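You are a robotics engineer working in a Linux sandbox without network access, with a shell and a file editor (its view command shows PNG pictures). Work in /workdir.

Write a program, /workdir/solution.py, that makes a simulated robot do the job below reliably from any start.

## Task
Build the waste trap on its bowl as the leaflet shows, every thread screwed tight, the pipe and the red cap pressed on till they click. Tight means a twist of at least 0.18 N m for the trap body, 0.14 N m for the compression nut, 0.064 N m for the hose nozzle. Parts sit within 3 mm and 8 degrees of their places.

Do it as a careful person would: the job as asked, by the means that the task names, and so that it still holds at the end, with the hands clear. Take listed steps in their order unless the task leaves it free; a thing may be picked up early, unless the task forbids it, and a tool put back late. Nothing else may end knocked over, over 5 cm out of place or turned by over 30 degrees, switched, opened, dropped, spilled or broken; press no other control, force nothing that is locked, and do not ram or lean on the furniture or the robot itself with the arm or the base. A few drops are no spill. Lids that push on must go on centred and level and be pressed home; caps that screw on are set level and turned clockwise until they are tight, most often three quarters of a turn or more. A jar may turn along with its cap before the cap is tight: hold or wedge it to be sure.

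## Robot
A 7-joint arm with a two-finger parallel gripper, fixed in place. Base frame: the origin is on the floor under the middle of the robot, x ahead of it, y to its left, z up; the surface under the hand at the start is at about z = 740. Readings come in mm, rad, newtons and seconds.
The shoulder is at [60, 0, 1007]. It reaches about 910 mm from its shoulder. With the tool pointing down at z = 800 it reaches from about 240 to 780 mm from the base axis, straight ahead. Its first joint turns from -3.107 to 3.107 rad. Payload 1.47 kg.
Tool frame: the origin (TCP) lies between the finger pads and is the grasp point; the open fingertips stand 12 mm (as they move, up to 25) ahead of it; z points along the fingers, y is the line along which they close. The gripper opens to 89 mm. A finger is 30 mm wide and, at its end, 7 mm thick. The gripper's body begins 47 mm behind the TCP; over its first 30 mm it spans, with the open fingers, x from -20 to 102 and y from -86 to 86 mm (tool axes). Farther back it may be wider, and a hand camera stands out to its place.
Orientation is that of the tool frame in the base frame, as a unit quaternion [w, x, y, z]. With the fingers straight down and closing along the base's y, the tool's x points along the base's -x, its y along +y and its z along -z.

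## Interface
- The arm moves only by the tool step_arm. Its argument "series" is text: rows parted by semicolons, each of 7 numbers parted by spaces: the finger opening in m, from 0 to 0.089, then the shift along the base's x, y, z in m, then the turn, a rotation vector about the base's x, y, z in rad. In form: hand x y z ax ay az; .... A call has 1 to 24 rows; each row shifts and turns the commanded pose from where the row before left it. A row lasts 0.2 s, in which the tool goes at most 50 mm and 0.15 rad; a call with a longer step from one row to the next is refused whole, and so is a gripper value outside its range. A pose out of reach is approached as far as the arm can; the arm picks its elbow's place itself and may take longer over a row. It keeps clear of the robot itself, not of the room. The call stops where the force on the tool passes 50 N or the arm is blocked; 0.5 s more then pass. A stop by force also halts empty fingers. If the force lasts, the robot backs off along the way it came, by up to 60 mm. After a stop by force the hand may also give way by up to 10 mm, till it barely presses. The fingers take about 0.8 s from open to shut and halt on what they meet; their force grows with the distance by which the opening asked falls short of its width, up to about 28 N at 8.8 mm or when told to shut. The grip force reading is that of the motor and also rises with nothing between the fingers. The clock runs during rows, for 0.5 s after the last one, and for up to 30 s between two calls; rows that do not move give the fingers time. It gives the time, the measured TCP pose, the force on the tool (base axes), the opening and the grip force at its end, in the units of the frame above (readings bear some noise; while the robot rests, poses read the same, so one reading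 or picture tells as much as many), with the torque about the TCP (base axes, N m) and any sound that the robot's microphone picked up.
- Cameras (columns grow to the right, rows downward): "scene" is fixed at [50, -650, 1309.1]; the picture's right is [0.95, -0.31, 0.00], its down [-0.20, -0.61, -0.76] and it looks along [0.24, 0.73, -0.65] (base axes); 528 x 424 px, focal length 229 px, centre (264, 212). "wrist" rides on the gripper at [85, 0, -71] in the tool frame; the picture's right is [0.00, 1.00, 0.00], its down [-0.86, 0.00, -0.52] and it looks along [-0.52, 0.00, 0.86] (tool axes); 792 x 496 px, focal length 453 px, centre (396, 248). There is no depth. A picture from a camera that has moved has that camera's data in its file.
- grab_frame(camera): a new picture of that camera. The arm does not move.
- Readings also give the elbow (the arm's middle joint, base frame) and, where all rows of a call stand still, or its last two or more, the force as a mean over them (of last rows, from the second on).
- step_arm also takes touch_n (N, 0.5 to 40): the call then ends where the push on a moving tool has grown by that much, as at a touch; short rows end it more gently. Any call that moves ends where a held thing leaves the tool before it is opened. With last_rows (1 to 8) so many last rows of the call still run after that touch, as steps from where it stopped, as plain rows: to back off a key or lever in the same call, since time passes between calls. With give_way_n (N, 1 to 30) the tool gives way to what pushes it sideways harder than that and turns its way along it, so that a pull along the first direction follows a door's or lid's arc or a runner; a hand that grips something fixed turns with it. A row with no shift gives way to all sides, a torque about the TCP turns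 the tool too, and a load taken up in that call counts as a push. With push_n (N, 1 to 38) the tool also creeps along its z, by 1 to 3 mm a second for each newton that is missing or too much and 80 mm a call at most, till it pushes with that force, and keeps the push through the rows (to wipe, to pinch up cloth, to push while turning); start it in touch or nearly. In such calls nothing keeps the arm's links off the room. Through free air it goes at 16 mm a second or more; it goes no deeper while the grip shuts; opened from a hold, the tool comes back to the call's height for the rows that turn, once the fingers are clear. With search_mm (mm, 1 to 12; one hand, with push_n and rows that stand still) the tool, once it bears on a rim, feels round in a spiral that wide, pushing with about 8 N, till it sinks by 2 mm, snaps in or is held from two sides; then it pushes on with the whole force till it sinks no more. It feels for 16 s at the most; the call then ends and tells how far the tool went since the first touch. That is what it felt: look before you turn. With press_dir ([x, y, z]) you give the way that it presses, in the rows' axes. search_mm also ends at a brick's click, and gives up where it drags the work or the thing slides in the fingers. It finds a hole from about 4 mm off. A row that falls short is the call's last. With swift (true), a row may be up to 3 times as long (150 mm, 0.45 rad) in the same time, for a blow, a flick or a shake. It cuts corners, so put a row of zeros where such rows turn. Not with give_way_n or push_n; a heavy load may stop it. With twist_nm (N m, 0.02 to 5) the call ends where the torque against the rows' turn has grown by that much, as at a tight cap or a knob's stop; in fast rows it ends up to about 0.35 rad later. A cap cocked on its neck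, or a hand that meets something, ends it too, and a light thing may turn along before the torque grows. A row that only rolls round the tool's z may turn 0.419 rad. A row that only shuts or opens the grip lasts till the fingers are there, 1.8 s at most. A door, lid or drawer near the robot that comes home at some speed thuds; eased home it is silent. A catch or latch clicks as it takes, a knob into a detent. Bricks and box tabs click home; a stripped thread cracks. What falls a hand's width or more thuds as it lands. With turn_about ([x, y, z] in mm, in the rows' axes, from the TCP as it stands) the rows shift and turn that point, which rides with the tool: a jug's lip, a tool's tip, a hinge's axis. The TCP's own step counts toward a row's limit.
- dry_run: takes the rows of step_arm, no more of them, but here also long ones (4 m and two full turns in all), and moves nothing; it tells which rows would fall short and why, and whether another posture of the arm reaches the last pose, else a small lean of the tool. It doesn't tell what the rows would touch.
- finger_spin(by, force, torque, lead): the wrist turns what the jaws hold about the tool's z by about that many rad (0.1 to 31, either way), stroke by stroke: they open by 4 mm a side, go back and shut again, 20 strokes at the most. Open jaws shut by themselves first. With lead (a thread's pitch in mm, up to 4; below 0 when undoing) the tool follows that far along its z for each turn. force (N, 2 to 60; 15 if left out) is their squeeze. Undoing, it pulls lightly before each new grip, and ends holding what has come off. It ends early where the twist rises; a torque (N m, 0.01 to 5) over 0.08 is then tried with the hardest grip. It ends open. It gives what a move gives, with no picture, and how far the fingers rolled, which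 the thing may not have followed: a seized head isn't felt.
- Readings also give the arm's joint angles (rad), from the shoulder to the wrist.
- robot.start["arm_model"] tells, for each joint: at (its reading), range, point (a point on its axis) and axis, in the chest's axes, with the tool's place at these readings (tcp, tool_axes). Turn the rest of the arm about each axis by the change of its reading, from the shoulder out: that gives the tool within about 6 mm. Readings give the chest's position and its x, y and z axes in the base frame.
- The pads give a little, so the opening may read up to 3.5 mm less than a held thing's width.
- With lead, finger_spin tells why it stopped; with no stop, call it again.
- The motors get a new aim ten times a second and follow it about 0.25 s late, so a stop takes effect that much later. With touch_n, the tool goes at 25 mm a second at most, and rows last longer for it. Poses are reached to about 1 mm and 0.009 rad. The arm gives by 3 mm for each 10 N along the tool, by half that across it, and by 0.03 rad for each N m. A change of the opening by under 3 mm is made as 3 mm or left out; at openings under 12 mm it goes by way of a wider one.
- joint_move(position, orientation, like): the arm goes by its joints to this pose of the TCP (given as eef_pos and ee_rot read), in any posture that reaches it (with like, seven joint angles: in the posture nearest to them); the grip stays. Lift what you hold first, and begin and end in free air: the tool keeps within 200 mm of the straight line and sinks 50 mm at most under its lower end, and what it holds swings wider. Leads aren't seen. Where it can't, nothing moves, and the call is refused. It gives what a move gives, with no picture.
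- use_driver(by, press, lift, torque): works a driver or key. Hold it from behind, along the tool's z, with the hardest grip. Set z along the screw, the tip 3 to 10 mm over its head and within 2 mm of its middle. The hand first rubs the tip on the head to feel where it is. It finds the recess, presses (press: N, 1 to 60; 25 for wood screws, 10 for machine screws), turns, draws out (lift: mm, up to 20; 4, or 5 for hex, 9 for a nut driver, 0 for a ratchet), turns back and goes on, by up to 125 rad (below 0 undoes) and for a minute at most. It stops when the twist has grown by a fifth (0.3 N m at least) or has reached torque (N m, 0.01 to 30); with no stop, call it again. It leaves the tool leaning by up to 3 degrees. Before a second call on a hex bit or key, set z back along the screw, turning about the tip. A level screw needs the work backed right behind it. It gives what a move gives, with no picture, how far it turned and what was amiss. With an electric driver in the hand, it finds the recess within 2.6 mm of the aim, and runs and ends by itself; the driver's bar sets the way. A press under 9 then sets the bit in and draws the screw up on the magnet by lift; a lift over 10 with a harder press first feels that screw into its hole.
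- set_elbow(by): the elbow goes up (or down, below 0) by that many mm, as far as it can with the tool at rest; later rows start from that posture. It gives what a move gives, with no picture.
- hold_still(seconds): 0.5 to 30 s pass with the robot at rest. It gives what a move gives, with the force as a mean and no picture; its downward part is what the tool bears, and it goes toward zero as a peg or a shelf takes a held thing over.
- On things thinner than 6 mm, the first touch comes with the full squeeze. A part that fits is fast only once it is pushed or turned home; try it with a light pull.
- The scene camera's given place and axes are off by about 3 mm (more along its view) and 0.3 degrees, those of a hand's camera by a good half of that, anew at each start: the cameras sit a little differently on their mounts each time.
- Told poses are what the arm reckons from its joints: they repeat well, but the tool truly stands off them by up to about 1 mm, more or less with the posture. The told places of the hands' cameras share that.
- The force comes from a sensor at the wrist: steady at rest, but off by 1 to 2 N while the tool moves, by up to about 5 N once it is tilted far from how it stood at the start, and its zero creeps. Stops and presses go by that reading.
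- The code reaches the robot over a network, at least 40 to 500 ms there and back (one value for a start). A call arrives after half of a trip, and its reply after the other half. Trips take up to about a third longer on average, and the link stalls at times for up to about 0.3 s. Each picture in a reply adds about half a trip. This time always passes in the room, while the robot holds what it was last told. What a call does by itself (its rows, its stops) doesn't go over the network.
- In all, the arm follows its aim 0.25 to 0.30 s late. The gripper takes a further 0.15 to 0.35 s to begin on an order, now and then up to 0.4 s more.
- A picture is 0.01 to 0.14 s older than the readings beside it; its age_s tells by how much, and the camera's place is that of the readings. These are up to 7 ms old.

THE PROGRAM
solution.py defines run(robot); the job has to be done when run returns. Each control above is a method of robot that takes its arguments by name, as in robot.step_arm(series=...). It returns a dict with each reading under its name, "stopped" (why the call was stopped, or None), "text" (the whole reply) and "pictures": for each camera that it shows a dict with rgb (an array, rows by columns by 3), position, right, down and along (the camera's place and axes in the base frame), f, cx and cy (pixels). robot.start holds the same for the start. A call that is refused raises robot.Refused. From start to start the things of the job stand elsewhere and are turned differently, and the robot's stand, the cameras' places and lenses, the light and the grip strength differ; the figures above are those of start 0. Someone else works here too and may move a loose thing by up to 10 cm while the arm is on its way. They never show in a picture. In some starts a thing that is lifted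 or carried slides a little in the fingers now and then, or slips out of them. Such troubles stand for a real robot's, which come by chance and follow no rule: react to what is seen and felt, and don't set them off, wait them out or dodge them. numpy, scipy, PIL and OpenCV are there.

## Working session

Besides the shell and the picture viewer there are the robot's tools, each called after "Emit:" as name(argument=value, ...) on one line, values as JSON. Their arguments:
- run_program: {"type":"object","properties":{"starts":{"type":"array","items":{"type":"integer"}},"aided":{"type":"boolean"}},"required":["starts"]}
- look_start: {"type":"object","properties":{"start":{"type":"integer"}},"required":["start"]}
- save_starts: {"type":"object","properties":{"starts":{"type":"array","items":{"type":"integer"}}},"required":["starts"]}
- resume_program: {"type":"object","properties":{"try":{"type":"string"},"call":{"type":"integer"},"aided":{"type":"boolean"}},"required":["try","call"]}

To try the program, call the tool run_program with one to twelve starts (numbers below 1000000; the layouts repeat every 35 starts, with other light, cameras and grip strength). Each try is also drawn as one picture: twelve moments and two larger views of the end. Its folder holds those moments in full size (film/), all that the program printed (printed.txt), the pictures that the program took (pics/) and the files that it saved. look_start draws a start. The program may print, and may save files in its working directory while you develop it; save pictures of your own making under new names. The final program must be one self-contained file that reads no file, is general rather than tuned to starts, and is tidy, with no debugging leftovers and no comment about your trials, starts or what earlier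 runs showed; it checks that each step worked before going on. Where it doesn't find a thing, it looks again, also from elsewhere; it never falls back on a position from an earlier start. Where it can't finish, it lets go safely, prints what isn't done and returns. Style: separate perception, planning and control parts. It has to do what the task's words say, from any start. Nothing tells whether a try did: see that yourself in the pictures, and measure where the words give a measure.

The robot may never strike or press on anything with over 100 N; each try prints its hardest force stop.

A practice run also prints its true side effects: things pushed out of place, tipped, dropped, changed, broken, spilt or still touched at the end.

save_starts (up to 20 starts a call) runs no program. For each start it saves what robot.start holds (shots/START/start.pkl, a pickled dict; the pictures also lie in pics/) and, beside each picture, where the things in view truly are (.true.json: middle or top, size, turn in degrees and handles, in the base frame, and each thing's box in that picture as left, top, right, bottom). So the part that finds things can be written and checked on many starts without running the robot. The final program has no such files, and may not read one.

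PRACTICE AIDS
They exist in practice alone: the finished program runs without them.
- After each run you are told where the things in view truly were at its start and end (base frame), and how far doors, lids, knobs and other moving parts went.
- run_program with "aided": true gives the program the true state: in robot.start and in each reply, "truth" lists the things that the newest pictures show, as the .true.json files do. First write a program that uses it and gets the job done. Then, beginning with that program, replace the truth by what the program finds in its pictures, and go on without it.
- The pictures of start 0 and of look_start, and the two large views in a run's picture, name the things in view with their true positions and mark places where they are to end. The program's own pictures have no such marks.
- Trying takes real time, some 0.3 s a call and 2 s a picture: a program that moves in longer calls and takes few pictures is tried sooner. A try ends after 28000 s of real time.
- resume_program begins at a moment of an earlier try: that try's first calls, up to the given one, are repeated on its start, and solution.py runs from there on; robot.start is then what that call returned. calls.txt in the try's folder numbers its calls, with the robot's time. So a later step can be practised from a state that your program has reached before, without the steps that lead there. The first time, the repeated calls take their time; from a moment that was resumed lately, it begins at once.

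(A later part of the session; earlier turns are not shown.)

```bash
cd /workdir; cat dev/src/50_control*
```

```text
# ======================================================================================
# Control
# ======================================================================================

class Setback(Exception):
    """A step didn't work out, and things have to be looked at anew."""


class Arm:
    """The robot's controls, in terms of poses. It keeps both the pose last asked for (aim) and the one measured."""

    def __init__(self, robot):
        self.robot, self.clicks = robot, 0
        self.read(robot.start)
        self.aim, self.opening = self.pose, self.width

    def read(self, reply):
        w, *vector = reply['ee_rot']
        self.pose = Pose(reply['eef_pos'], Rotation.from_quat([*vector, w]).as_matrix())
        self.q, self.width, self.squeeze = np.array(reply['joint angles']), reply['grip_width'], reply['finger_force']
        self.force, self.torque = np.array(reply.get('mean force', reply['force'])), np.array(reply['wrist_torque'])

    def call(self, control, **arguments):
        try:
            reply = getattr(self.robot, control)(**arguments)
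        except self.robot.Refused as refusal:
            self.aim = self.pose
            raise Setback(f'a move was refused ({refusal})') from None
        heard = ' '.join(line for line in reply['text'].splitlines() if line.startswith('heard'))
        self.clicks += 'snap' in heard or 'click' in heard
        if 'eef_pos' in reply:
            self.read(reply)
        return reply

    def follow(self, poses, **options):
        """Goes through poses, a row for each. Gives why it was stopped, or None."""
        for first in range(0, len(poses), 24):
            rows, start = [], self.aim
            for pose in poses[first:first + 24]:
                shift, twist = np.round(pose.p - self.aim.p, 1), np.round(turn_vector(pose.R @ self.aim.R.T), 3)
                rows.append(' '.join(f'{x:.4f}' for x in (self.opening / 1000, *shift / 1000, *twist)))
                self.aim = Pose(self.aim.p + shift, turn(twist) @ self.aim.R)
            reply = self.call('step_arm', series='; '.join(rows), **options)
            stop = reply['stopped'] or ('out of reach' if 'out of reach' in reply['text'] else None)
            if stop:
                way, on_line = unit(self.aim.p - start.p), "on the row's line" in reply['text']
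                self.aim = Pose(start.p + way * (way @ (self.pose.p - start.p)), self.aim.R) if on_line else self.pose
                return stop
        return None

    def trace(self, goals, stride, **options):
        """Goes straight from one pose to the next, at most so many mm a row."""
        poses = [self.aim]
        for goal in goals:
            last = poses[-1]
            shift, twist = goal.p - last.p, turn_vector(goal.R @ last.R.T)
            count = int(max(np.linalg.norm(shift) / stride, np.linalg.norm(twist) / 0.1)) + 1
            poses += [Pose(last.p + share * shift, turn(share * twist) @ last.R) for share in np.arange(1, count + 1) / count]
        return self.follow(poses[1:], **options)

    def glide(self, goal, stride=25.0, **options):
        return self.trace([goal], stride, **options)

    def shift(self, by, stride=25.0, **options):
        return self.glide(self.aim.shifted(by), stride, **options)

    @property
    def empty(self):
        return self.width < 1.2 or self.squeeze < 4

    def rest(self, rows=2):
        self.follow([self.aim] * rows)
        return self.force

    def set_opening(self, opening):
        if abs(opening - self.opening) > 0.1:
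            self.opening = np.clip(opening, 0, 89)
            self.rest(1)

    def go_by_joints(self, tool, q):
        *vector, w = Rotation.from_matrix(tool.R).as_quat()
        stop = self.call('joint_move', position=tool.p.tolist(), orientation=[w, *vector], like=q.tolist())['stopped']
        self.aim = self.pose if stop else tool
        return stop

    def spin(self, angle, twist, pitch):
        """Screws on with the hardest grip, and ends open. Gives whether the twist came up to the one asked for."""
        reply = self.call('finger_spin', by=angle, force=60, torque=twist, lead=pitch)
        self.aim, self.opening = self.pose, self.width
        return 'rose to the torque' in reply['text']

    def frame(self):
        return self.call('grab_frame', camera='wrist')['pictures']['wrist']


class Hand:
    """What the arm does with things: carrying, gripping, setting down, screwing and pressing."""

    ROLL_LIMIT = 2.9        # of the last joint
    BRISK = 0.145           # how far the hand turns in a row where a thread runs free
    LAST_TURN = 1.3         # the roll that is kept in hand for tightening
    REGRIP = 9.0            # how much wider than a part the fingers open between two strokes

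    def __init__(self, arm, planner):
        self.arm, self.planner, self.world = arm, planner, planner.world
        self.grasp = None

    @property
    def held(self):
        """The pose of the part in the hand."""
        return self.arm.pose @ self.grasp.hold

    @property
    def upright(self):
        return angle_between(self.arm.pose.axis, -UP) < deg(6)

    # ---- moving

    def travel(self, tool, q=None):
        """Goes to a tool pose by a way that is clear of everything. A hand that is hemmed in edges out first."""
        arm, planner = self.arm, self.planner
        q = planner.chain.solve(Pose.stack([tool]))[0][0] if q is None else q
        for _ in range(3):
            if self.grasp and self.carry(tool, q) or self.go_over(tool, q):
                return
            arm.shift(planner.way_out(arm.pose, arm.opening, self.grasp), 4, touch_n=8)
            self.check_hold()
        planner.failed.append(tool)
        raise Setback('there is no clear way')

    def carry(self, tool, q):
        """Carries the held part low and slowly, so that it has not far to fall. False if that doesn't get it there."""
        arm = self.arm
        way = self.planner.low_way(arm.aim, arm.q, tool, q, self.grasp)
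        if way is None:
            return False
        stop = arm.trace(way, 40, touch_n=8)
        self.check_hold()
        if stop:
            nearest = np.argmin([np.linalg.norm(pose.p - arm.pose.p) for pose in way])
            arm.glide(way[max(nearest - 1, 0)], 8)
        return not stop

    def go_over(self, tool, q):
        """Goes high over everything: by the joints, or where that is refused in rows along the same way. False if there is none."""
        arm, chain = self.arm, self.planner.chain
        route = self.planner.route(arm.q, q, arm.opening, self.grasp)
        for posture in route or ():
            goal = tool if posture is route[-1] else chain.forward(posture)[0][0]
            try:
                stop = arm.go_by_joints(goal, posture)
            except Setback:
                stop = arm.trace([*chain.forward(np.linspace(arm.q, posture, 12)[1:-1])[0], goal], 25)
            self.check_hold()
            if stop:
                self.planner.failed.append(tool)
                raise Setback(f'the arm was stopped on its way ({stop})')
        return route is not None

    def picture(self, past_load=False):
        self.arm.rest(1)
        self.check_hold()
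        load = joined((self.grasp.part.shape, self.grasp.hold)) if past_load and self.grasp else None
        return Picture(self.arm.frame(), self.world.lens, self.arm.pose, self.arm.width, load)

    def withdraw(self, by=STANDOFF):
        self.arm.glide(self.arm.aim.backed(min(by, 12)), 4)
        if by > 12:
            self.arm.glide(self.arm.aim.backed(by - 12))

    def back_off(self):
        """Gets the hand, and what it holds, away from whatever is close to it."""
        arm, grasp = self.arm, self.grasp
        below, beside = self.planner.hand_room(Pose.stack([arm.pose]), arm.width)
        if grasp and clearance(self.held.apply(grasp.part.shape.cloud(8)), self.world.tower()) < 5:
            arm.shift((grasp.part.mouth + 10) * UP, 4, touch_n=20)
        elif not grasp and (below < 12 or beside < 20):
            self.withdraw(40)

    # ---- gripping

    def holds(self, grasp):
        return not self.arm.empty and grasp.width - 4 < self.arm.width < grasp.width + 2.5

    def check_hold(self):
        arm, grasp = self.arm, self.grasp
        if grasp is None or self.holds(grasp):
            return
        arm.rest(4)
        if arm.empty:
            self.world.left[grasp.part], self.grasp = self.held, None
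            raise Setback('it has left the fingers')
        if not self.holds(grasp):
            grasp.width, grasp.opening = arm.width + 1, max(grasp.opening, arm.width + 9)
            raise Setback('it has shifted in the fingers')

    def squeeze(self, grasp):
        self.arm.set_opening(grasp.width - WALL_SQUEEZE if grasp.part.ring else 0)
        return self.holds(grasp)

    def feel(self, goal, stride, force, expected):
        """Goes toward a goal till something is felt. A touch well short of where it is expected may be noise, and is tried again."""
        arm, way = self.arm, unit(goal.p - self.arm.aim.p)
        for _ in range(4):
            start = arm.pose.p
            felt = arm.glide(goal, stride, touch_n=force)
            if not felt or (expected.p - arm.pose.p) @ way < 1.5 or (arm.pose.p - start) @ way < 1:
                break
        return felt

    def close_on(self, grasp, pose):
        """Goes in from the standoff and shuts the fingers on a part. Inside a soft ring, a finger feels for the floor."""
        arm, tool, wall = self.arm, grasp.tool(pose), grasp.by_wall
        near, past = (tool.shifted(8 * pose.axis), tool.shifted(-3.5 * pose.axis)) if wall else (tool.backed(10), tool)
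        felt = arm.glide(near, 5, touch_n=6) or self.feel(past, 0.8 if wall else 2, 1.5 if wall else 4, tool)
        if felt and (tool.p - arm.pose.p) @ tool.axis > 2.8 or not self.squeeze(grasp):
            arm.set_opening(grasp.opening)
            self.withdraw()
            self.planner.failed.append(tool.backed(STANDOFF))
            raise Setback('the fingers missed it')
        self.grasp = Grasp(grasp.part, grasp.hold if wall and felt else arm.pose.inverse() @ pose, grasp.width, grasp.opening)

    def lift(self):
        """Draws the part off its peg, if it is on one, and up."""
        part, way = self.grasp.part, self.planner.way_up(self.grasp, self.held)
        self.world.loose.pop(part, None)
        self.world.perched.pop(part, None)
        self.arm.shift(way, 4)
        self.check_hold()

    def let_go(self):
        """Opens and withdraws. A soft ring may cling to the finger inside it; then it is gripped again."""
        arm, grasp = self.arm, self.grasp
        if grasp is None:
            return
        self.world.left[grasp.part], self.grasp = self.held, None
        arm.set_opening(grasp.width + 12 if grasp.by_wall else grasp.opening)
        if grasp.by_wall:
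            self.withdraw(14)
            self.grasp = grasp if self.squeeze(grasp) else None
        self.withdraw(STANDOFF - 25 * grasp.part.ring)

    def set_down(self, rest):
        """Lowers the held part onto the table till it, or a finger, touches, and lets go."""
        part = self.grasp.part
        self.touch_down(self.grasp.tool(rest).shifted(MOST_DROP * UP), 2, MOST_DROP + 12)
        self.let_go()
        if self.grasp is None:
            self.world.loose[part] = rest

    def shove(self, tool, shift):
        """Goes in from the standoff with the fingers shut, feels for the floor, and sweeps along just over it."""
        arm = self.arm
        felt = arm.glide(tool.backed(10), 5, touch_n=6) or arm.glide(tool, 1, touch_n=3) or arm.shift(-4 * UP, 0.8, touch_n=2)
        if not felt or np.linalg.norm(arm.pose.p - tool.p) < 5:
            arm.shift(1.2 * UP)
            arm.shift(shift, 4, touch_n=6)
            arm.shift(-2 * unit(shift))
        self.withdraw()

    # ---- pressing

    def press(self, force, floor, till_click=False):
        """Pushes straight down in small steps, up to a force or till the TCP is down at a height, and eases off.

        The arm yields aslant under a load, so each step leads against that, and gives way to any push from the side.
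        Gives the greatest force.
        """
        arm = self.arm
        zero, start, clicks = arm.rest(), arm.aim, arm.clicks
        slant, most = self.planner.chain.yielding(arm.q), 0.0
        for _ in range(70):
            load = arm.force - zero
            most = max(most, load[2])
            if load[2] > force or arm.pose.p[2] < floor or (till_click and arm.clicks > clicks):
                break
            step = 0.25 * load * [1, 1, 0] - np.clip(0.45 * (force - load[2]), 0.7, 2.0) * (slant if load[2] > 1 else UP)
            righted = turn(0.5 * turn_vector(start.R @ arm.pose.R.T) * (load[2] > 5))
            if arm.follow([Pose(arm.aim.p + step, righted @ arm.aim.R)]):
                break
        if most > 5:
            arm.glide(Pose(arm.pose.p, start.R), 5)
        return most

    def touch_down(self, tool, force, reach):
        """Comes down on a tool pose, and past it by a reach. Gives how far over the pose something was felt, or None."""
        arm = self.arm
        arm.glide(tool.shifted(5 * UP), 3, touch_n=force + 2)
        felt = self.feel(tool.shifted(-reach * UP), 1, force, tool)
        self.check_hold()
        return arm.pose.p[2] - tool.p[2] if felt else None

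    # ---- screwing

    def turn_by(self, angle, stride, axis, lead, **options):
        """Turns the hand about an upright axis, clockwise from above, and sinks by the lead (mm for each rad)."""
        count = int(abs(angle) / stride - 1e-6) + 1
        start, roll = self.arm.aim, self.arm.q[6]
        poses = [start.turned(yawed(-a), axis).shifted(-lead * a * UP) for a in angle * np.arange(1, count + 1) / count]
        stop = self.arm.follow(poses, **options)
        return self.arm.q[6] - roll, stop

    def regrip(self, axis, roll):
        """Opens, brings the last joint to a roll, and grips again with the TCP on the axis."""
        arm, grasp, held = self.arm, self.grasp, self.held
        arm.set_opening(grasp.width + self.REGRIP)
        arm.glide(Pose([*axis[:2], arm.pose.p[2]], swing(arm.aim.axis, -UP) @ arm.aim.R))
        self.turn_by(roll - arm.q[6], 0.4, arm.aim.p, 0)
        arm.set_opening(0)
        grasp.hold = arm.pose.inverse() @ held
        self.check_hold()

    def screw(self, free):
        """Screws the held part on: briskly for an angle that is known to be free, then with care. Gives whether it came tight."""
        arm, part = self.arm, self.grasp.part
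        axis, lead = self.held.p, part.thread / THREAD_ANGLE
        low, high = self.planner.free_roll(arm.pose, arm.q, self.grasp, self.ROLL_LIMIT)
        while free > 0.1:
            if arm.q[6] > high - 0.45:
                self.regrip(axis, low)
            done, stop = self.turn_by(min(free, high - arm.q[6]), self.BRISK, axis, lead, twist_nm=part.firm)
            free = 0 if stop else free - max(done, 0.1)
        for _ in range(20):
            if arm.q[6] > high - self.LAST_TURN:
                self.regrip(axis, (low + high - self.LAST_TURN) / 2)
            if self.tighten(part):
                return True
        return False

    def tighten(self, part):
        """Turns a part on a little, and firmly home if it is then tight. Gives whether it is.

        The firm twist is tried in short turns, since the stand may slip round before it is reached.
        """
        spin = functools.partial(self.arm.spin, pitch=2 * np.pi * part.thread / THREAD_ANGLE)
        if not spin(0.6, 1.15 * part.twist):
            return False
        spin(0.25, part.firm)
        return spin(0.25, part.firm) or spin(0.15, 1.15 * part.twist)

    def unscrew(self):
        """Undoes the held part, stroke by stroke, till it comes away at a light pull."""
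        arm, part = self.arm, self.grasp.part
        axis, lead = self.held.p, part.thread / THREAD_ANGLE
        low, high = self.planner.free_roll(arm.pose, arm.q, self.grasp, self.ROLL_LIMIT)
        for angle in (THREAD_ANGLE + 0.8, np.pi, np.pi):
            while angle > 0.1:
                if arm.q[6] < low + 0.45:
                    self.regrip(axis, high)
                angle += min(self.turn_by(-min(angle, arm.q[6] - low), self.BRISK, axis, lead)[0], -0.1)
            start = arm.aim
            if not arm.shift(6 * UP, 1, touch_n=4):
                return self.lift()
            arm.glide(start, 2)
        raise Setback('it does not come undone')
```

```bash
cd /workdir; cat dev/src/28_world*; sed -n 140,223p dev/src/10_shapes.py
```

```text
class World:
    """What is known to be on the table."""

    def __init__(self):
        self.lens = Lens()
        self.outline = None     # corners of the table top
        self.boards = []        # pairs of shape and pose: the boards and their pegs
        self.leaflet = []       # likewise
        self.stand = None
        self.built = {}         # parts on the trap, with their poses in the stand's frame
        self.perched = {}       # likewise the part that is on the trap, but has not been found to be home yet
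        self.loose = {}         # other parts, with their poses
        self.left = {}          # parts that have left the hand and not been seen since, with their poses at that time

    def tower(self):
        return [(BOWL, self.stand), (LUG, self.stand)] + [(part.shape, self.stand @ pose) for part, pose in self.built.items()]

    def slabs(self):
        """The flat things on which parts may stand."""
        return [thing for thing in self.boards if thing[0] is BOARD] + [(PLATE, self.stand)]

    def overhangs(self, points):
        """How far points lie outside each slab, seen from above."""
        return np.array([np.max(np.abs(pose.local(points))[..., :2] - shape.pieces[0].half[:2], -1) for shape, pose in self.slabs()])

    def floor(self, points):
        return TABLE + SLAB * (self.overhangs(points).min(0) < 0)

    def from_slab_edges(self, points):
        return np.abs(self.overhangs(points)).min(0)

    def gap(self, part, pose):
        """How far a part is from anything that it could rest on: the table, the slabs and the trap."""
        points = pose.apply(part.shape.cloud(6))
        return min(clearance(points, self.slabs() + self.tower()), points[:, 2].min() - TABLE)

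    def others(self, but=None):
        """The leaflet and the parts that are not home yet."""
        parts = {**self.loose, **{part: self.stand @ pose for part, pose in self.perched.items()}}
        return self.leaflet + [(part.shape, pose) for part, pose in parts.items() if part is not but]

    def covers(self, but=None):
        """The things that may hide a part, or be taken for one."""
        return self.others(but) + self.tower()

    def obstacles(self, but=None):
        return self.covers(but) + [thing for thing in self.boards if thing[0] is not BOARD]

    def top(self):
        """A height that nothing but the leaflet stands over, not even a part that has been lost from sight."""
        tops = [pose.apply(shape.cloud(8))[:, 2].max() for shape, pose in self.covers()[len(self.leaflet):]]
        return max(*tops, TABLE + SLAB + 2 * PIPE.radius)

    def whole(self):
        """The stand and the trap so far as one shape."""
        return joined((STAND, Pose()), *((part.shape, pose) for part, pose in self.built.items() if not part.ring))

    def host(self):
        """The upper end of the trap so far as one shape, and the pose of its frame in the stand's."""
        rigid = [part for part in self.built if not part.ring]
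        if not rigid:
            return STAND, Pose()
        base = [part for part in rigid if part.keyed][-1]
        frame = self.built[base]
        return joined(*((part.shape, frame.inverse() @ self.built[part]) for part in rigid[rigid.index(base):])), frame

    def home(self, part):
        """Where a part belongs, in the stand's frame. What goes on the pipe goes by the pipe as it truly stands."""
        if INLET in self.built and part is not INLET:
            return self.built[INLET] @ INLET.seat.inverse() @ part.seat
        return part.seat

    def seat(self, part):
        return self.stand @ self.home(part)

    def entered(self, part, pose):
        """Whether a part sits far enough on the trap to be screwed or pressed home from there."""
        seat = self.seat(part)
        highest = 0.6 * part.mouth if part.clicks else part.thread + 2.3 if part.aslant else part.mouth + 2
        return flat_distance(pose.p, seat.p) < 3.5 and pose.p[2] - seat.p[2] < highest and pose.tilt < deg(25 if part.ring else 9)

    def branches(self):
        return [pose.apply(piece.cloud(8)) for part, pose in self.built.items() for piece in part.shape.pieces[1:]]

    def read_layout(self, pictures, opening):
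        """Finds the table, the boards, the stand and the leaflet in a survey, and sets the camera right by them."""
        self.lens.balance(pictures)
        centre = np.mean([picture.camera.p for picture in pictures], 0)
        raised, ground = (Ground(pictures, height, centre, 900) for height in (TABLE + SLAB, TABLE))
        boards, stand = find_boards(pictures, raised), find_stand(pictures, raised, self.branches())
        if stand is None:
            return False
        self.boards, self.stand = boards, stand
        *slabs, (_, self.stand) = calibrate(self.lens, pictures, self.slabs(), opening)
        self.boards = [(shape, Pose([*slabs[k // 2][1].p[:2], TABLE], pose.R)) for k, (shape, pose) in enumerate(boards)]
        self.stand.p[2] = TABLE
        self.outline = find_table(ground, self.slabs())
        leaflet = find_leaflet(pictures, ground, self.outline)
        self.leaflet = self.leaflet if leaflet is None else [(LEAFLET, leaflet)]
        return True

    def read_parts(self, pictures, parts):
        """Finds loose parts afresh, the large ones first so that no small one is seen in them."""
        for part in parts:
            self.loose.pop(part, None)
        for part in sorted(parts, key=lambda part: (part.ring, -part.shape.radius)):
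            sighting = search(part, pictures, self)
            if sighting:
                self.loose[part] = sighting.pose

    def read_stand(self, pictures):
        """Finds the stand anew in pictures taken round its last place."""
        stand = find_stand(pictures, Ground(pictures, TABLE + SLAB, self.stand.p, 300), self.branches())
        if stand is None:
            return False
        stand, sharpness = refine(self.whole(), stand, pictures, doubt((3, 3, 1), (1e-4, 1e-4, 0.03)), (6, 4, 3, 2, 1.5))
        if sharpness > 0.25:
            self.stand = stand
        return sharpness > 0.25

    def track_stand(self, pictures, covers):
        """Follows the stand through a small shift, going by the top of the trap in the end. False if it isn't there."""
        if self.stand_has_moved(pictures):
            return False
        firmness = doubt((3, 3, 0.5), (1e-4, 1e-4, 0.03))
        stand, sharpness = refine(self.whole(), self.stand, pictures, firmness, (10, 7, 5, 3, 2), covers)
        if sharpness < 0.2:
            return False
        shape, frame = self.host()
        top = refine(shape, stand @ frame, pictures, doubt((0.7, 0.7, 0.3), (1e-4, 1e-4, 1e-3)), (3, 2, 1.5), covers)[0]
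        self.stand = top @ frame.inverse()
        return True

    def recheck(self, part, picture):
        """A loose part's pose as mended by one close picture, or None if it doesn't show there."""
        covers, pose = self.covers(part), self.loose[part]
        firmness = doubt((1.5, 1.5, 0.4), (1e-4, 1e-4, 0.03)) if pose.tilt % np.pi < 1e-2 else doubt((1.5, 1.5, 1), (0.02,) * 3)
        evidence = Evidence(picture, part, self)
        pose, sharpness = refine(part.shape, pose, [picture], firmness, (8, 6, 4, 3, 2, 1.5), covers)
        agreement, judged = evidence.agreement(pose)
        if judged > 0.25 and agreement < 0.35 and sharpness < 0.45:
            return None
        self.loose[part] = pose if sharpness > 0.2 else self.loose[part]
        return self.loose[part]

    def read_on_trap(self, part, yaw, pictures):
        """The best sighting of a part on top of the trap, be it home or not, or None. A keyed one is likely at a yaw."""
        seat, tower = Pose(self.seat(part).p, yawed(yaw)), self.tower()
        shifts = [part.mouth * share * UP for share in np.linspace(0, 1, int(part.mouth / 8) + 2)]
        shifts += [(part.mouth + 2) * UP + 6 * out for out in heading(deg([0, 90, 180, 270]))]
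        guesses = [seat.shifted(shift) for shift in shifts]
        for tilt, aside, rise in part.snags:
            guesses += [Pose(seat.p + aside * out + rise * UP, turn(tilt * np.cross(UP, out)))
                        for out in heading(np.linspace(0, 2 * np.pi, int(28 * tilt), endpoint=False))]
        found = [sight_mounted(part, guess, pictures, tower) for guess in guesses]
        found[0].merit += 0.03
        best = max(found, key=lambda sighting: sighting.merit)
        for angles in (np.arange(0, 360, 20), np.arange(-12, 13, 3)) if part.keyed else ():
            found = [sight_mounted(part, best.pose @ Pose(R=yawed(a)), pictures, tower) for a in deg(angles)]
            best = max(found, key=lambda sighting: sighting.merit)
        return best if best.merit > (0.7 if part.paint == Paint.GREY else 0.45) else None

    def read_yaws(self, pictures):
        """Mends the yaws of the keyed parts on the trap."""
        for part, pose in self.built.items():
            if part.keyed:
                covers = [thing for thing in self.tower() if thing[0] is not part.shape]
                guesses = [self.stand @ pose @ Pose(R=yawed(a)) for a in deg([0, -4, 4])]
                fits = [refine(part.shape, guess, pictures, TURNING, (6, 4, 3, 2), covers) for guess in guesses]
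                self.built[part] = Pose(pose.p, yawed(max(fits, key=lambda fit: fit[1])[0].yaw - self.stand.yaw))

    def stand_has_moved(self, pictures):
        """Whether the pictures show table where the stand's plate should be."""
        points, bare = self.stand.apply(Block((-64, 64), (-64, 64), (SLAB, SLAB + 0.1)).cloud(8)), []
        for picture in pictures:
            pixels = picture.project(points)
            u, v = np.round(pixels[picture.shows(pixels)]).astype(int).T
            bare.extend(picture.paints[v, u] == Paint.CLOTH)
        return np.sum(bare) > 8 + 0.02 * len(bare)

    def moved_parts(self, pictures, but):
        """The loose parts that the pictures should show in their places, but don't."""
        moved = []
        for part, pose in self.loose.items():
            if part is not but:
                verdicts = [Evidence(picture, part, self).agreement(pose) for picture in pictures]
                agreements = [agreement for agreement, judged in verdicts if judged > 0.5]
                if agreements and max(agreements) < 0.3:
                    moved.append(part)
        return moved
        return self.clouds[spacing]

    def distance(self, points):
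        return np.min([piece.distance(points) for piece in self.pieces], 0)

    def hides(self, points, eye):
        return np.any([piece.hits(points, eye) for piece in self.pieces], 0)

    def edges(self, eye, spacing):
        """Points, tangents and outward normals of the edges that show from the eye."""
        columns = zip(*(piece.edges(eye, spacing) for piece in self.pieces))
        points, tangents, normals = (np.concatenate(column) for column in columns)
        seen = ~self.hides(points + 0.15 * normals, eye)
        return points[seen], tangents[seen], normals[seen]

    def outline(self, eye, spacing):
        """Points of the edges behind which the background shows."""
        points, _, normals = self.edges(eye, spacing)
        beside = points + 0.3 * normals
        return points[~self.hides(beside, 2 * beside - eye)]


def joined(*things):
    """One shape from pairs of shape and pose."""
    pieces = []
    for shape, pose in things:
        for piece in map(copy.copy, shape.pieces):
            piece.frame = pose @ piece.frame
            pieces.append(piece)
    return Shape(*pieces)


def clearance(points, things, limit=60.0):
    """For each set of points, the least distance to any of the things, up to a limit."""
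    least = np.full(points.shape[:-1], limit)
    for shape, pose in things:
        near = np.sum((points - pose.apply(shape.middle)) ** 2, -1) < (shape.radius + limit) ** 2
        if near.any():
            least[near] = np.minimum(least[near], shape.distance(pose.local(points[near])))
    return least.min(-1)


def sideways(height):
    """The frame of a lathe whose axis runs along x at this height."""
    return Pose([0, 0, height], pitched(deg(90)))


def peg(x, y, *steps):
    """A peg on a parts board, from its steps' radii and top heights."""
    profile, floor = [(0, SLAB)], SLAB
    for radius, top in steps:
        profile += [(radius, floor), (radius, top)]
        floor = top
    return Lathe(profile + [(0, floor)], Pose([x, y, 0]))


TABLE = 740.0       # height of the table top
SLAB = 12.0         # thickness of the boards and of the stand's plate

BOWL = Shape(Lathe([(0, 12), (28.9, 12), (28.9, 27.9), (37.9, 27.9), (37.9, 28), (28.9, 28), (28.9, 46), (23.8, 46),
                    (23.8, 60.2), (23, 61), (20.8, 61), (20.8, 19.6), (0, 19.6)]))
SEALING_RING = Shape(Lathe([(25.3, 0), (28, 0), (28.9, 0.9), (28.9, 3.1), (28, 4), (25.3, 4), (24.4, 3.1), (24.4, 0.9)]))
BODY = Shape(Lathe([(24.7, 0), (29.9, 0), (29.9, 14), (26.9, 14), (26.9, 52.5), (24.8, 54), (24.8, 70), (23.2, 70),
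                    (23.2, 66.2), (20.1, 66.2), (20.1, 14), (24.7, 14)]),
             Lathe([(15, 24), (18.9, 24), (18.9, 41.8), (21.9, 41.8), (21.9, 56), (16.7, 56), (16.7, 45), (15, 45)],
                   sideways(33)))
BLUE_WASHER = Shape(Lathe([(20, 0), (22.4, 0), (22.7, 6.5), (22.2, 7), (20.5, 7), (20, 6.5)]))
NUT = Shape(Lathe([(25.6, 0), (28.3, 0), (28.3, 16.5), (27, 18), (21.5, 18), (20.6, 17), (20.6, 15), (25.6, 15)]))
PIPE = Shape(Lathe([(17, 0), (19, 0), (19.9, 1), (19.9, 76), (27.3, 76), (27.3, 90), (23.5, 90), (23.5, 80), (17, 80)]),
             Lathe([(0, 18), (9.5, 18), (9.5, 60), (0, 60)], sideways(52)),
             Lathe([(0, 42.5), (10.9, 45), (10.9, 70.5), (9.5, 72), (7.3, 72), (7.3, 55), (0, 55)], Pose([66, 0, 0])))
NOZZLE = Shape(Lathe([(11.3, 0), (14.3, 0), (14.3, 13), (13.2, 14), (10.4, 14), (10.4, 23.8), (9, 24.2), (9, 33.1),
                      (8.2, 34), (6.4, 34), (6.4, 12), (11.3, 12)]))
CAP = Shape(Lathe([(10, 0), (11.8, 0), (11.8, 11.8), (7, 12.6), (0, 13), (0, 10), (9.2, 10)]))
FLAT_WASHER = Shape(Lathe([(18.3, 0), (22.9, 0), (22.9, 4), (18.3, 4)]))

PLATE = Shape(Block((-70, 70), (-70, 70), (0, SLAB)))
LUG = Shape(Block((37, 51.3), (-7, 7), (14, 28)))
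STAND = Shape(*BOWL.pieces, *PLATE.pieces, *LUG.pieces)
BOARD = Shape(Block((-115, 115), (-140, 140), (0, SLAB)))
TRAP_PEGS = Shape(peg(50, -70, (28.5, 26), (23.5, 28)), peg(-50, -70, (22.5, 26), (19, 28)))
INLET_PEGS = Shape(peg(60, -70, (22.5, 26), (17.3, 28)), peg(33, 64, (16, 38)))
LEAF = Shape(Block((-210, 210), (0, 3), (0, 282), Pose([0, -96.5, 0], turn(deg(-20) * X))))
LEAFLET = Shape(*LEAF.pieces, Block((-210, 210), (-3, 0), (0, 282), Pose([0, 96.5, 0], turn(deg(20) * X))))
```

```bash
cd /workdir; grep -n "def from_above" -A45 dev/src/40_plan.py; cat dev/wrap.py; cat dev/dev.py 2>/dev/null | head -120; cat dev/v.sh
```

```text
390:    def from_above(self, part, opening, pose, height, roll=0.0, across=None):
391-        """The best tool pose straight over a part on the trap, with the fingertips at a height over its foot, or None.
392-
393-        It leaves room to turn the part clockwise by a roll, and has the fingers across a direction if it can.
394-        """
395-        tools = Pose(np.tile(pose.p + (height + fingertip(opening)) * UP, (24, 1)), yawed(deg(np.arange(0, 360, 15))) @ DOWN)
396-        own = [(Shape(*part.shape.pieces[1:]), pose)] if part.keyed else []
397-        room = np.minimum(self.hand_room(tools, opening, part, own)[1], 12)
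398-        q, cost = self.reach(tools.backed(STANDOFF), [tools])
399-        cost += 0.05 * (room.max() - room) + np.where(np.abs(q[:, 6] + roll) < 2.75, 0, np.inf)
400-        cost += 0 if across is None else 0.5 * (tools.R[:, :, 0] @ across) ** 2
401-        for share in (1 / 3, 2 / 3, 1):
402-            cost += 0.1 * (12 - clearance(Pose(tools.p, yawed(-share * roll) @ tools.R).apply(PALM.cloud(14)), self.world.leaflet, 12.0))
403-        return tools[cost.argmin()] if np.isfinite(cost.min()) else None
404-
405-    def above_floor(self, grasp, pose):
406-        """A part's pose, raised as far as the fingers need to stay off the table."""
407-        below = self.hand_room(Pose.stack([grasp.tool(pose)]), grasp.opening, grasp.part)[0][0]
408-        return pose if grasp.part.ring else pose.shifted(max(1.2 - below, 0) * UP)
409-
410-    def free_roll(self, tool, q, grasp, limit):
411-        """The range of the last joint over which the hand can turn without touching anything."""
412-        rolls = np.linspace(-limit, limit, 59)
413-        tools = Pose(np.tile(tool.p - grasp.part.thread * UP, (len(rolls), 1)), yawed(q[6] - rolls) @ tool.R)
414-        palms = tools.apply(PALM.cloud(14))
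415-        barred = rolls[clearance(palms, self.world.obstacles(grasp.part)) < 12]
416-        return max([-limit, *barred[barred < q[6]] + 0.1]), min([limit, *barred[barred > q[6]] - 0.1])
417-
418-    def rate_places(self, part, points):
419-        """How good places are to grip a part at (roomy, easy to reach, far from edges), and whether it can be set down there."""
420-        world, inside = self.world, inside_by(self.world.outline, points)
421-        level = np.minimum(inside - 25, world.from_slab_edges(points))
422-        room = clearance(points[:, None] + np.outer([10, 40, 80], UP), world.obstacles(part), 200.0)
423-        merit = np.minimum(room, 120) + np.minimum(level, part.shape.radius + 30)
424-        merit += 0.3 * (np.minimum(inside, 180) + np.minimum(flat_distance(points, world.stand.p), 230))
425-        need = np.minimum(part.shape.radius + 15, 45)
426-        return merit - 0.25 * np.abs(flat_distance(points, self.chain.shoulder) - 510), (level > need - 10) & (room > need)
427-
428-    def spots(self, part, origin):
429-        """Places to set a part down; first the good ones that are near an origin and the trap."""
430-        radii, angles = (a.ravel() for a in np.meshgrid(np.arange(380, 641, 20), deg(np.arange(-70, 131, 2))))
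431-        points = self.chain.shoulder * [1, 1, 0] + radii[:, None] * heading(angles)
432-        points[:, 2] = self.world.floor(points)
433-        merit, fit = self.rate_places(part, points)
434-        merit = np.where(fit, merit - 0.06 * (flat_distance(points, self.world.stand.p) + flat_distance(points, origin)), -np.inf)
435-        found = []
"""dev wrapper: logging, picture saving, checkpoints"""
import sys, os, pickle, time, functools, traceback, importlib.util
os.environ.setdefault('OMP_NUM_THREADS','1'); os.environ.setdefault('OPENBLAS_NUM_THREADS','1')
import numpy as np, cv2
cv2.setNumThreads(1)
import trap
from trap import *
np.set_printoptions(precision=1,suppress=True,linewidth=200)
LOG=open('log.txt' if 'start' in os.getcwd() else os.devnull,'a'); S=dict(n=0,pic=0,t=0,depth=0,truth={},fresh={})
TN={'red cap':'blanking cap'}
def say(*a): print(*a,file=LOG,flush=True)
def fmt(x):
    if isinstance(x,Pose):
        if x.p.ndim>1: return f'poses{len(x)}'
        return f'<{x.p} t{np.degrees(x.tilt):.1f} y{np.degrees(x.yaw):.1f}>'
    if isinstance(x,Part): return x.name
    if isinstance(x,Grasp): return f'G(w{x.width:.0f}/{x.opening:.0f} {fmt(x.hold)})'
    if isinstance(x,Transfer): return f'T({fmt(x.grasp)} rest {fmt(x.rest)})'
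    if isinstance(x,Picture): return f'pic{x.k}'
    if isinstance(x,Sighting): return f'S({fmt(x.pose)} o{x.outline:.2f} s{x.sharpness:.2f} m{x.merit:.2f})'
    if isinstance(x,(list,tuple)): return '['+' '.join(fmt(y) for y in x[:4])+(' ..' if len(x)>4 else '')+']'
    if isinstance(x,(float,np.floating)): return f'{x:.3g}'
    if isinstance(x,(np.ndarray,int,str,bool,np.bool_,type(None))): return str(x)
    return ''
def tr(name):
    t=S['truth'].get(TN.get(name,name))
    return f"true@{S['pic']-S['fresh'][t['name']]}:{t['centre']} t{t['tilt']} y{t['yaw']} z{t['foot_top_z']}" if t else ''
def traced(owner,name,before=False):
    f=getattr(owner,name)
    @functools.wraps(f)
    def g(*a,**k):
        args=' '.join(fmt(x) for x in a).strip(); pad='  '*S['depth']; c=time.process_time()
        if before: say(f"== {pad}{name}({args}) #{S['n']} t={S['t']:.0f}")
        S['depth']+=1
        try: r=f(*a,**k)
        except Setback as e: say(f'== {pad}{name} SETBACK {e}'); raise
        finally: S['depth']-=1
        part=next((x for x in a if isinstance(x,Part)),None); extra=tr(part.name) if part and name in TRUE else ''
        P=r.pose if isinstance(r,Sighting) else r
        if extra and isinstance(P,Pose) and name in('search','recheck','read_on_trap'): extra=f'mid{P.apply(part.shape.middle)} '+extra
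        if name=='track_stand' or name=='read_stand': extra=fmt(a[0].stand)+tr('trap bowl stand')
        c=time.process_time()-c
        if name in ('carry','close_on','touch_down','press','tighten','read_hold','track_stand','read_on_trap','transfer'): args=''
        if not before or r is not None: say(f"== {pad}{name}{'' if before else '('+args+')'} -> {fmt(r)} {extra}"+(f' cpu{c:.0f}' if c>3 and not before else ''))
        return r
    setattr(owner,name,g)
TRUE=('search','recheck','read_on_trap','read_hold')
SKIP=('t','eef_pos','ee_rot','force','mean force','wrist_torque','grip_width','finger_force','joint angles','elbow','chest position','chest axes',"joints allow a turn about the tool's z of")
def install():
    call=Arm.call
    def logged(self,control,**k):
        r=call(self,control,**k); S['n']+=1; S['t']=r.get('t',S['t'])
        for t in r.get('truth') or []: S['truth'][t['name']]=t; S['fresh'][t['name']]=S['pic']+(control=='grab_frame')
        if control!='grab_frame':
            extra=[l[:70] for l in r['text'].split('\n') if l.split(':')[0] not in SKIP]
            rows=k.get('series',''); opt={a:b for a,b in k.items() if a not in('series','position','orientation','like')}
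            say(f"#{S['n']} {control[:5]}{rows.count(';')+1 if rows else ''} {opt or ''} p={self.pose.p} tl={np.degrees(angle_between(self.pose.axis,-UP)):.1f} j7={self.q[6]:.2f} F={self.force} T={r['wrist_torque']} w={self.width}/{self.opening:.0f} ff={r['finger_force']}",extra or '')
        if 'heard' in r['text']: say('== HEARD',[l for l in r['text'].split('\n') if 'heard' in l],f"#{S['n']}")
        return r
    Arm.call=logged
    init=Picture.__init__
    def pic(self,frame,lens,tool,opening,*a):
        init(self,frame,lens,tool,opening,*a); S['pic']+=1; self.k=S['pic']
        pickle.dump(dict({a:b for a,b in frame.items() if a!='rgb'},png=cv2.imencode('.jpg',frame['rgb'],[1,97,cv2.IMWRITE_JPEG_SAMPLING_FACTOR,cv2.IMWRITE_JPEG_SAMPLING_FACTOR_444])[1],tool=(tool.p,tool.R),w=opening,n=S['n'],
            truth=dict(S['truth']),fresh=dict(S['fresh']),state=state(S['job'])),open(f'p{self.k:03d}.pk','wb'))
    Picture.__init__=pic
    for o,names,before in BEFORE:
        for n in names.split():
            if hasattr(o,n): traced(o,n,before)
    fit=Job.fit
    def fit2(self,part):
        if part in self.world.built: return True
        if S.get('stop')==part.name: return False
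        pickle.dump((S['n'],S['pic'],state(self)),open(f"ck{PARTS.index(part)}.pk",'wb')); say(f"== ======== {part.name} call {S['n']} cpu {time.process_time():.0f}")
        return fit(self,part)
    Job.fit=fit2
    rec=Job.recover
    def rec2(self,*a):
        S['setbacks']=S.get('setbacks',0)+1
        if S['setbacks']>S['most']: raise Abort
        return rec(self,*a)
    Job.recover=rec2
    sv=Scout.survey
    def sv2(self):
        if self.surveys>=S['surveys']: raise Abort
        return sv(self)
    Scout.survey=sv2
class Abort(Exception): pass
BEFORE=[(Job,'shove pick put_down hover set_on regrasp press_home screw_home recover',True),(Scout,'survey find_loose find_stand inspect',True),(Hand,'screw unscrew',True),(Job,'thumb',False),
        (Hand,'carry close_on press touch_down',False),(Arm,'spin',False),(Planner,'transfer shove',False),(World,'read_layout read_stand track_stand recheck read_on_trap',False),(trap,'search read_hold',False)]
def state(job):
    w=job.world; nm={id(v):k for k,v in vars(trap).items() if isinstance(v,Shape)}; P=lambda p: None if p is None else (p.p,p.R); g=job.hand.grasp
    return dict(mount=P(w.lens.mount),cast=w.lens.cast,offsets=list(w.lens.offsets),outline=w.outline,boards=[(nm[id(a)],P(b)) for a,b in w.boards],leaflet=[P(b) for a,b in w.leaflet],stand=P(w.stand),
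        built={p.name:P(v) for p,v in w.built.items()},loose={p.name:P(v) for p,v in w.loose.items()},left={p.name:P(v) for p,v in w.left.items()},perched={p.name:P(v) for p,v in w.perched.items()},grasp=g and (g.part.name,P(g.hold),g.width,g.opening))
def restore(w,d):
    by={p.name:p for p in PARTS}; P=lambda p: None if p is None else Pose(*p)
    w.lens.mount,w.lens.cast,w.lens.offsets,w.outline=P(d['mount']),d['cast'],list(d['offsets']),d['outline']
    w.boards=[(getattr(trap,n),P(p)) for n,p in d['boards']]; w.leaflet=[(LEAFLET,P(p)) for p in d['leaflet']]; w.stand=P(d['stand'])
    w.built={by[n]:P(p) for n,p in d['built'].items()}; w.loose={by[n]:P(p) for n,p in d['loose'].items()}
    w.perched={by[n]:P(p) for n,p in d.get('perched',{}).items()}
    w.left={by[n]:P(p) for n,p in d.get('left',{}).items()}
    return d['grasp'] and Grasp(by[d['grasp'][0]],P(d['grasp'][1]),*d['grasp'][2:])
def inject(parts,far=(15,60)):
    """practice: lets parts fall beside the trap"""
    hover=Job.hover; rng=np.random.default_rng(sum(map(ord,os.getcwd()))); todo=list(parts)
    def h(self):
        r=hover(self); g=self.hand.grasp
        if g.part in todo:
            todo.remove(g.part); say('== INJECT')
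            for _ in range(50):
                v=rng.uniform(*far)*heading(rng.uniform(0,6.3))
                if g.part not in PITFALLS or flat_distance(self.hand.held.p+v,self.world.seat(PITFALLS[g.part]).p)>45: break
            self.arm.shift(v+8*UP); self.arm.set_opening(g.width+14); self.arm.set_opening(max(g.width-6,0)); self.hand.check_hold()
            return hover(self)
        return r
    Job.hover=h
def go(robot,resume=None,stop=None,most=1,surveys=2,main=None):
    install(); S.update(stop=stop,most=most,surveys=surveys)
    if 'arm_model' not in robot.start or 'eef_pos' not in robot.start:
        base=pickle.load(open('/workdir/shots/8/start.pkl','rb'))
        if 'eef_pos' not in robot.start: robot.start=dict(robot.hold_still(seconds=0.5))
        robot.start={**robot.start,'arm_model':base['arm_model']}
    job=S['job']=Job(robot)
    if resume:
        r=pickle.load(open(resume,'rb'))
        S['n'],S['pic'],d=(r['n'],int(resume[-6:-3]),r['state']) if isinstance(r,dict) else r; job.hand.grasp=restore(job.world,d)
    try: main(job) if main else job.run()
    except Abort: say('== ABORT'); print('ABORT')
    except Exception: say('== CRASH',traceback.format_exc()); print('CRASH')
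    say(f"== END t={S['t']:.0f} cpu={time.process_time():.0f}")
#!/bin/bash
# v.sh run_start from-pattern to-pattern [all]
f=/workdir/runs/${1%_*}_start${1#*_}/log.txt
awk -v a="$2" -v b="$3" '!on&&$0~a{on=1;print;next} on{print; if($0~b) exit}' $f | { [ -n "$4" ] && cat || grep '^=='; } | sed -E "s/; the commanded pose (is now the measured one|now lies on.*)//; s/the force on the tool changed by as much as was ask[a-z]*/touch/; s/^== +/= /; s/ +/ /g; s/\[ /[/g; s/compression //g; s/T=\[[^]]*\] //; s/\{'touch_n': ([0-9.]*)\}/tn\1/; s/stopped in row/row/" | cut -c1-${W:-200}
```

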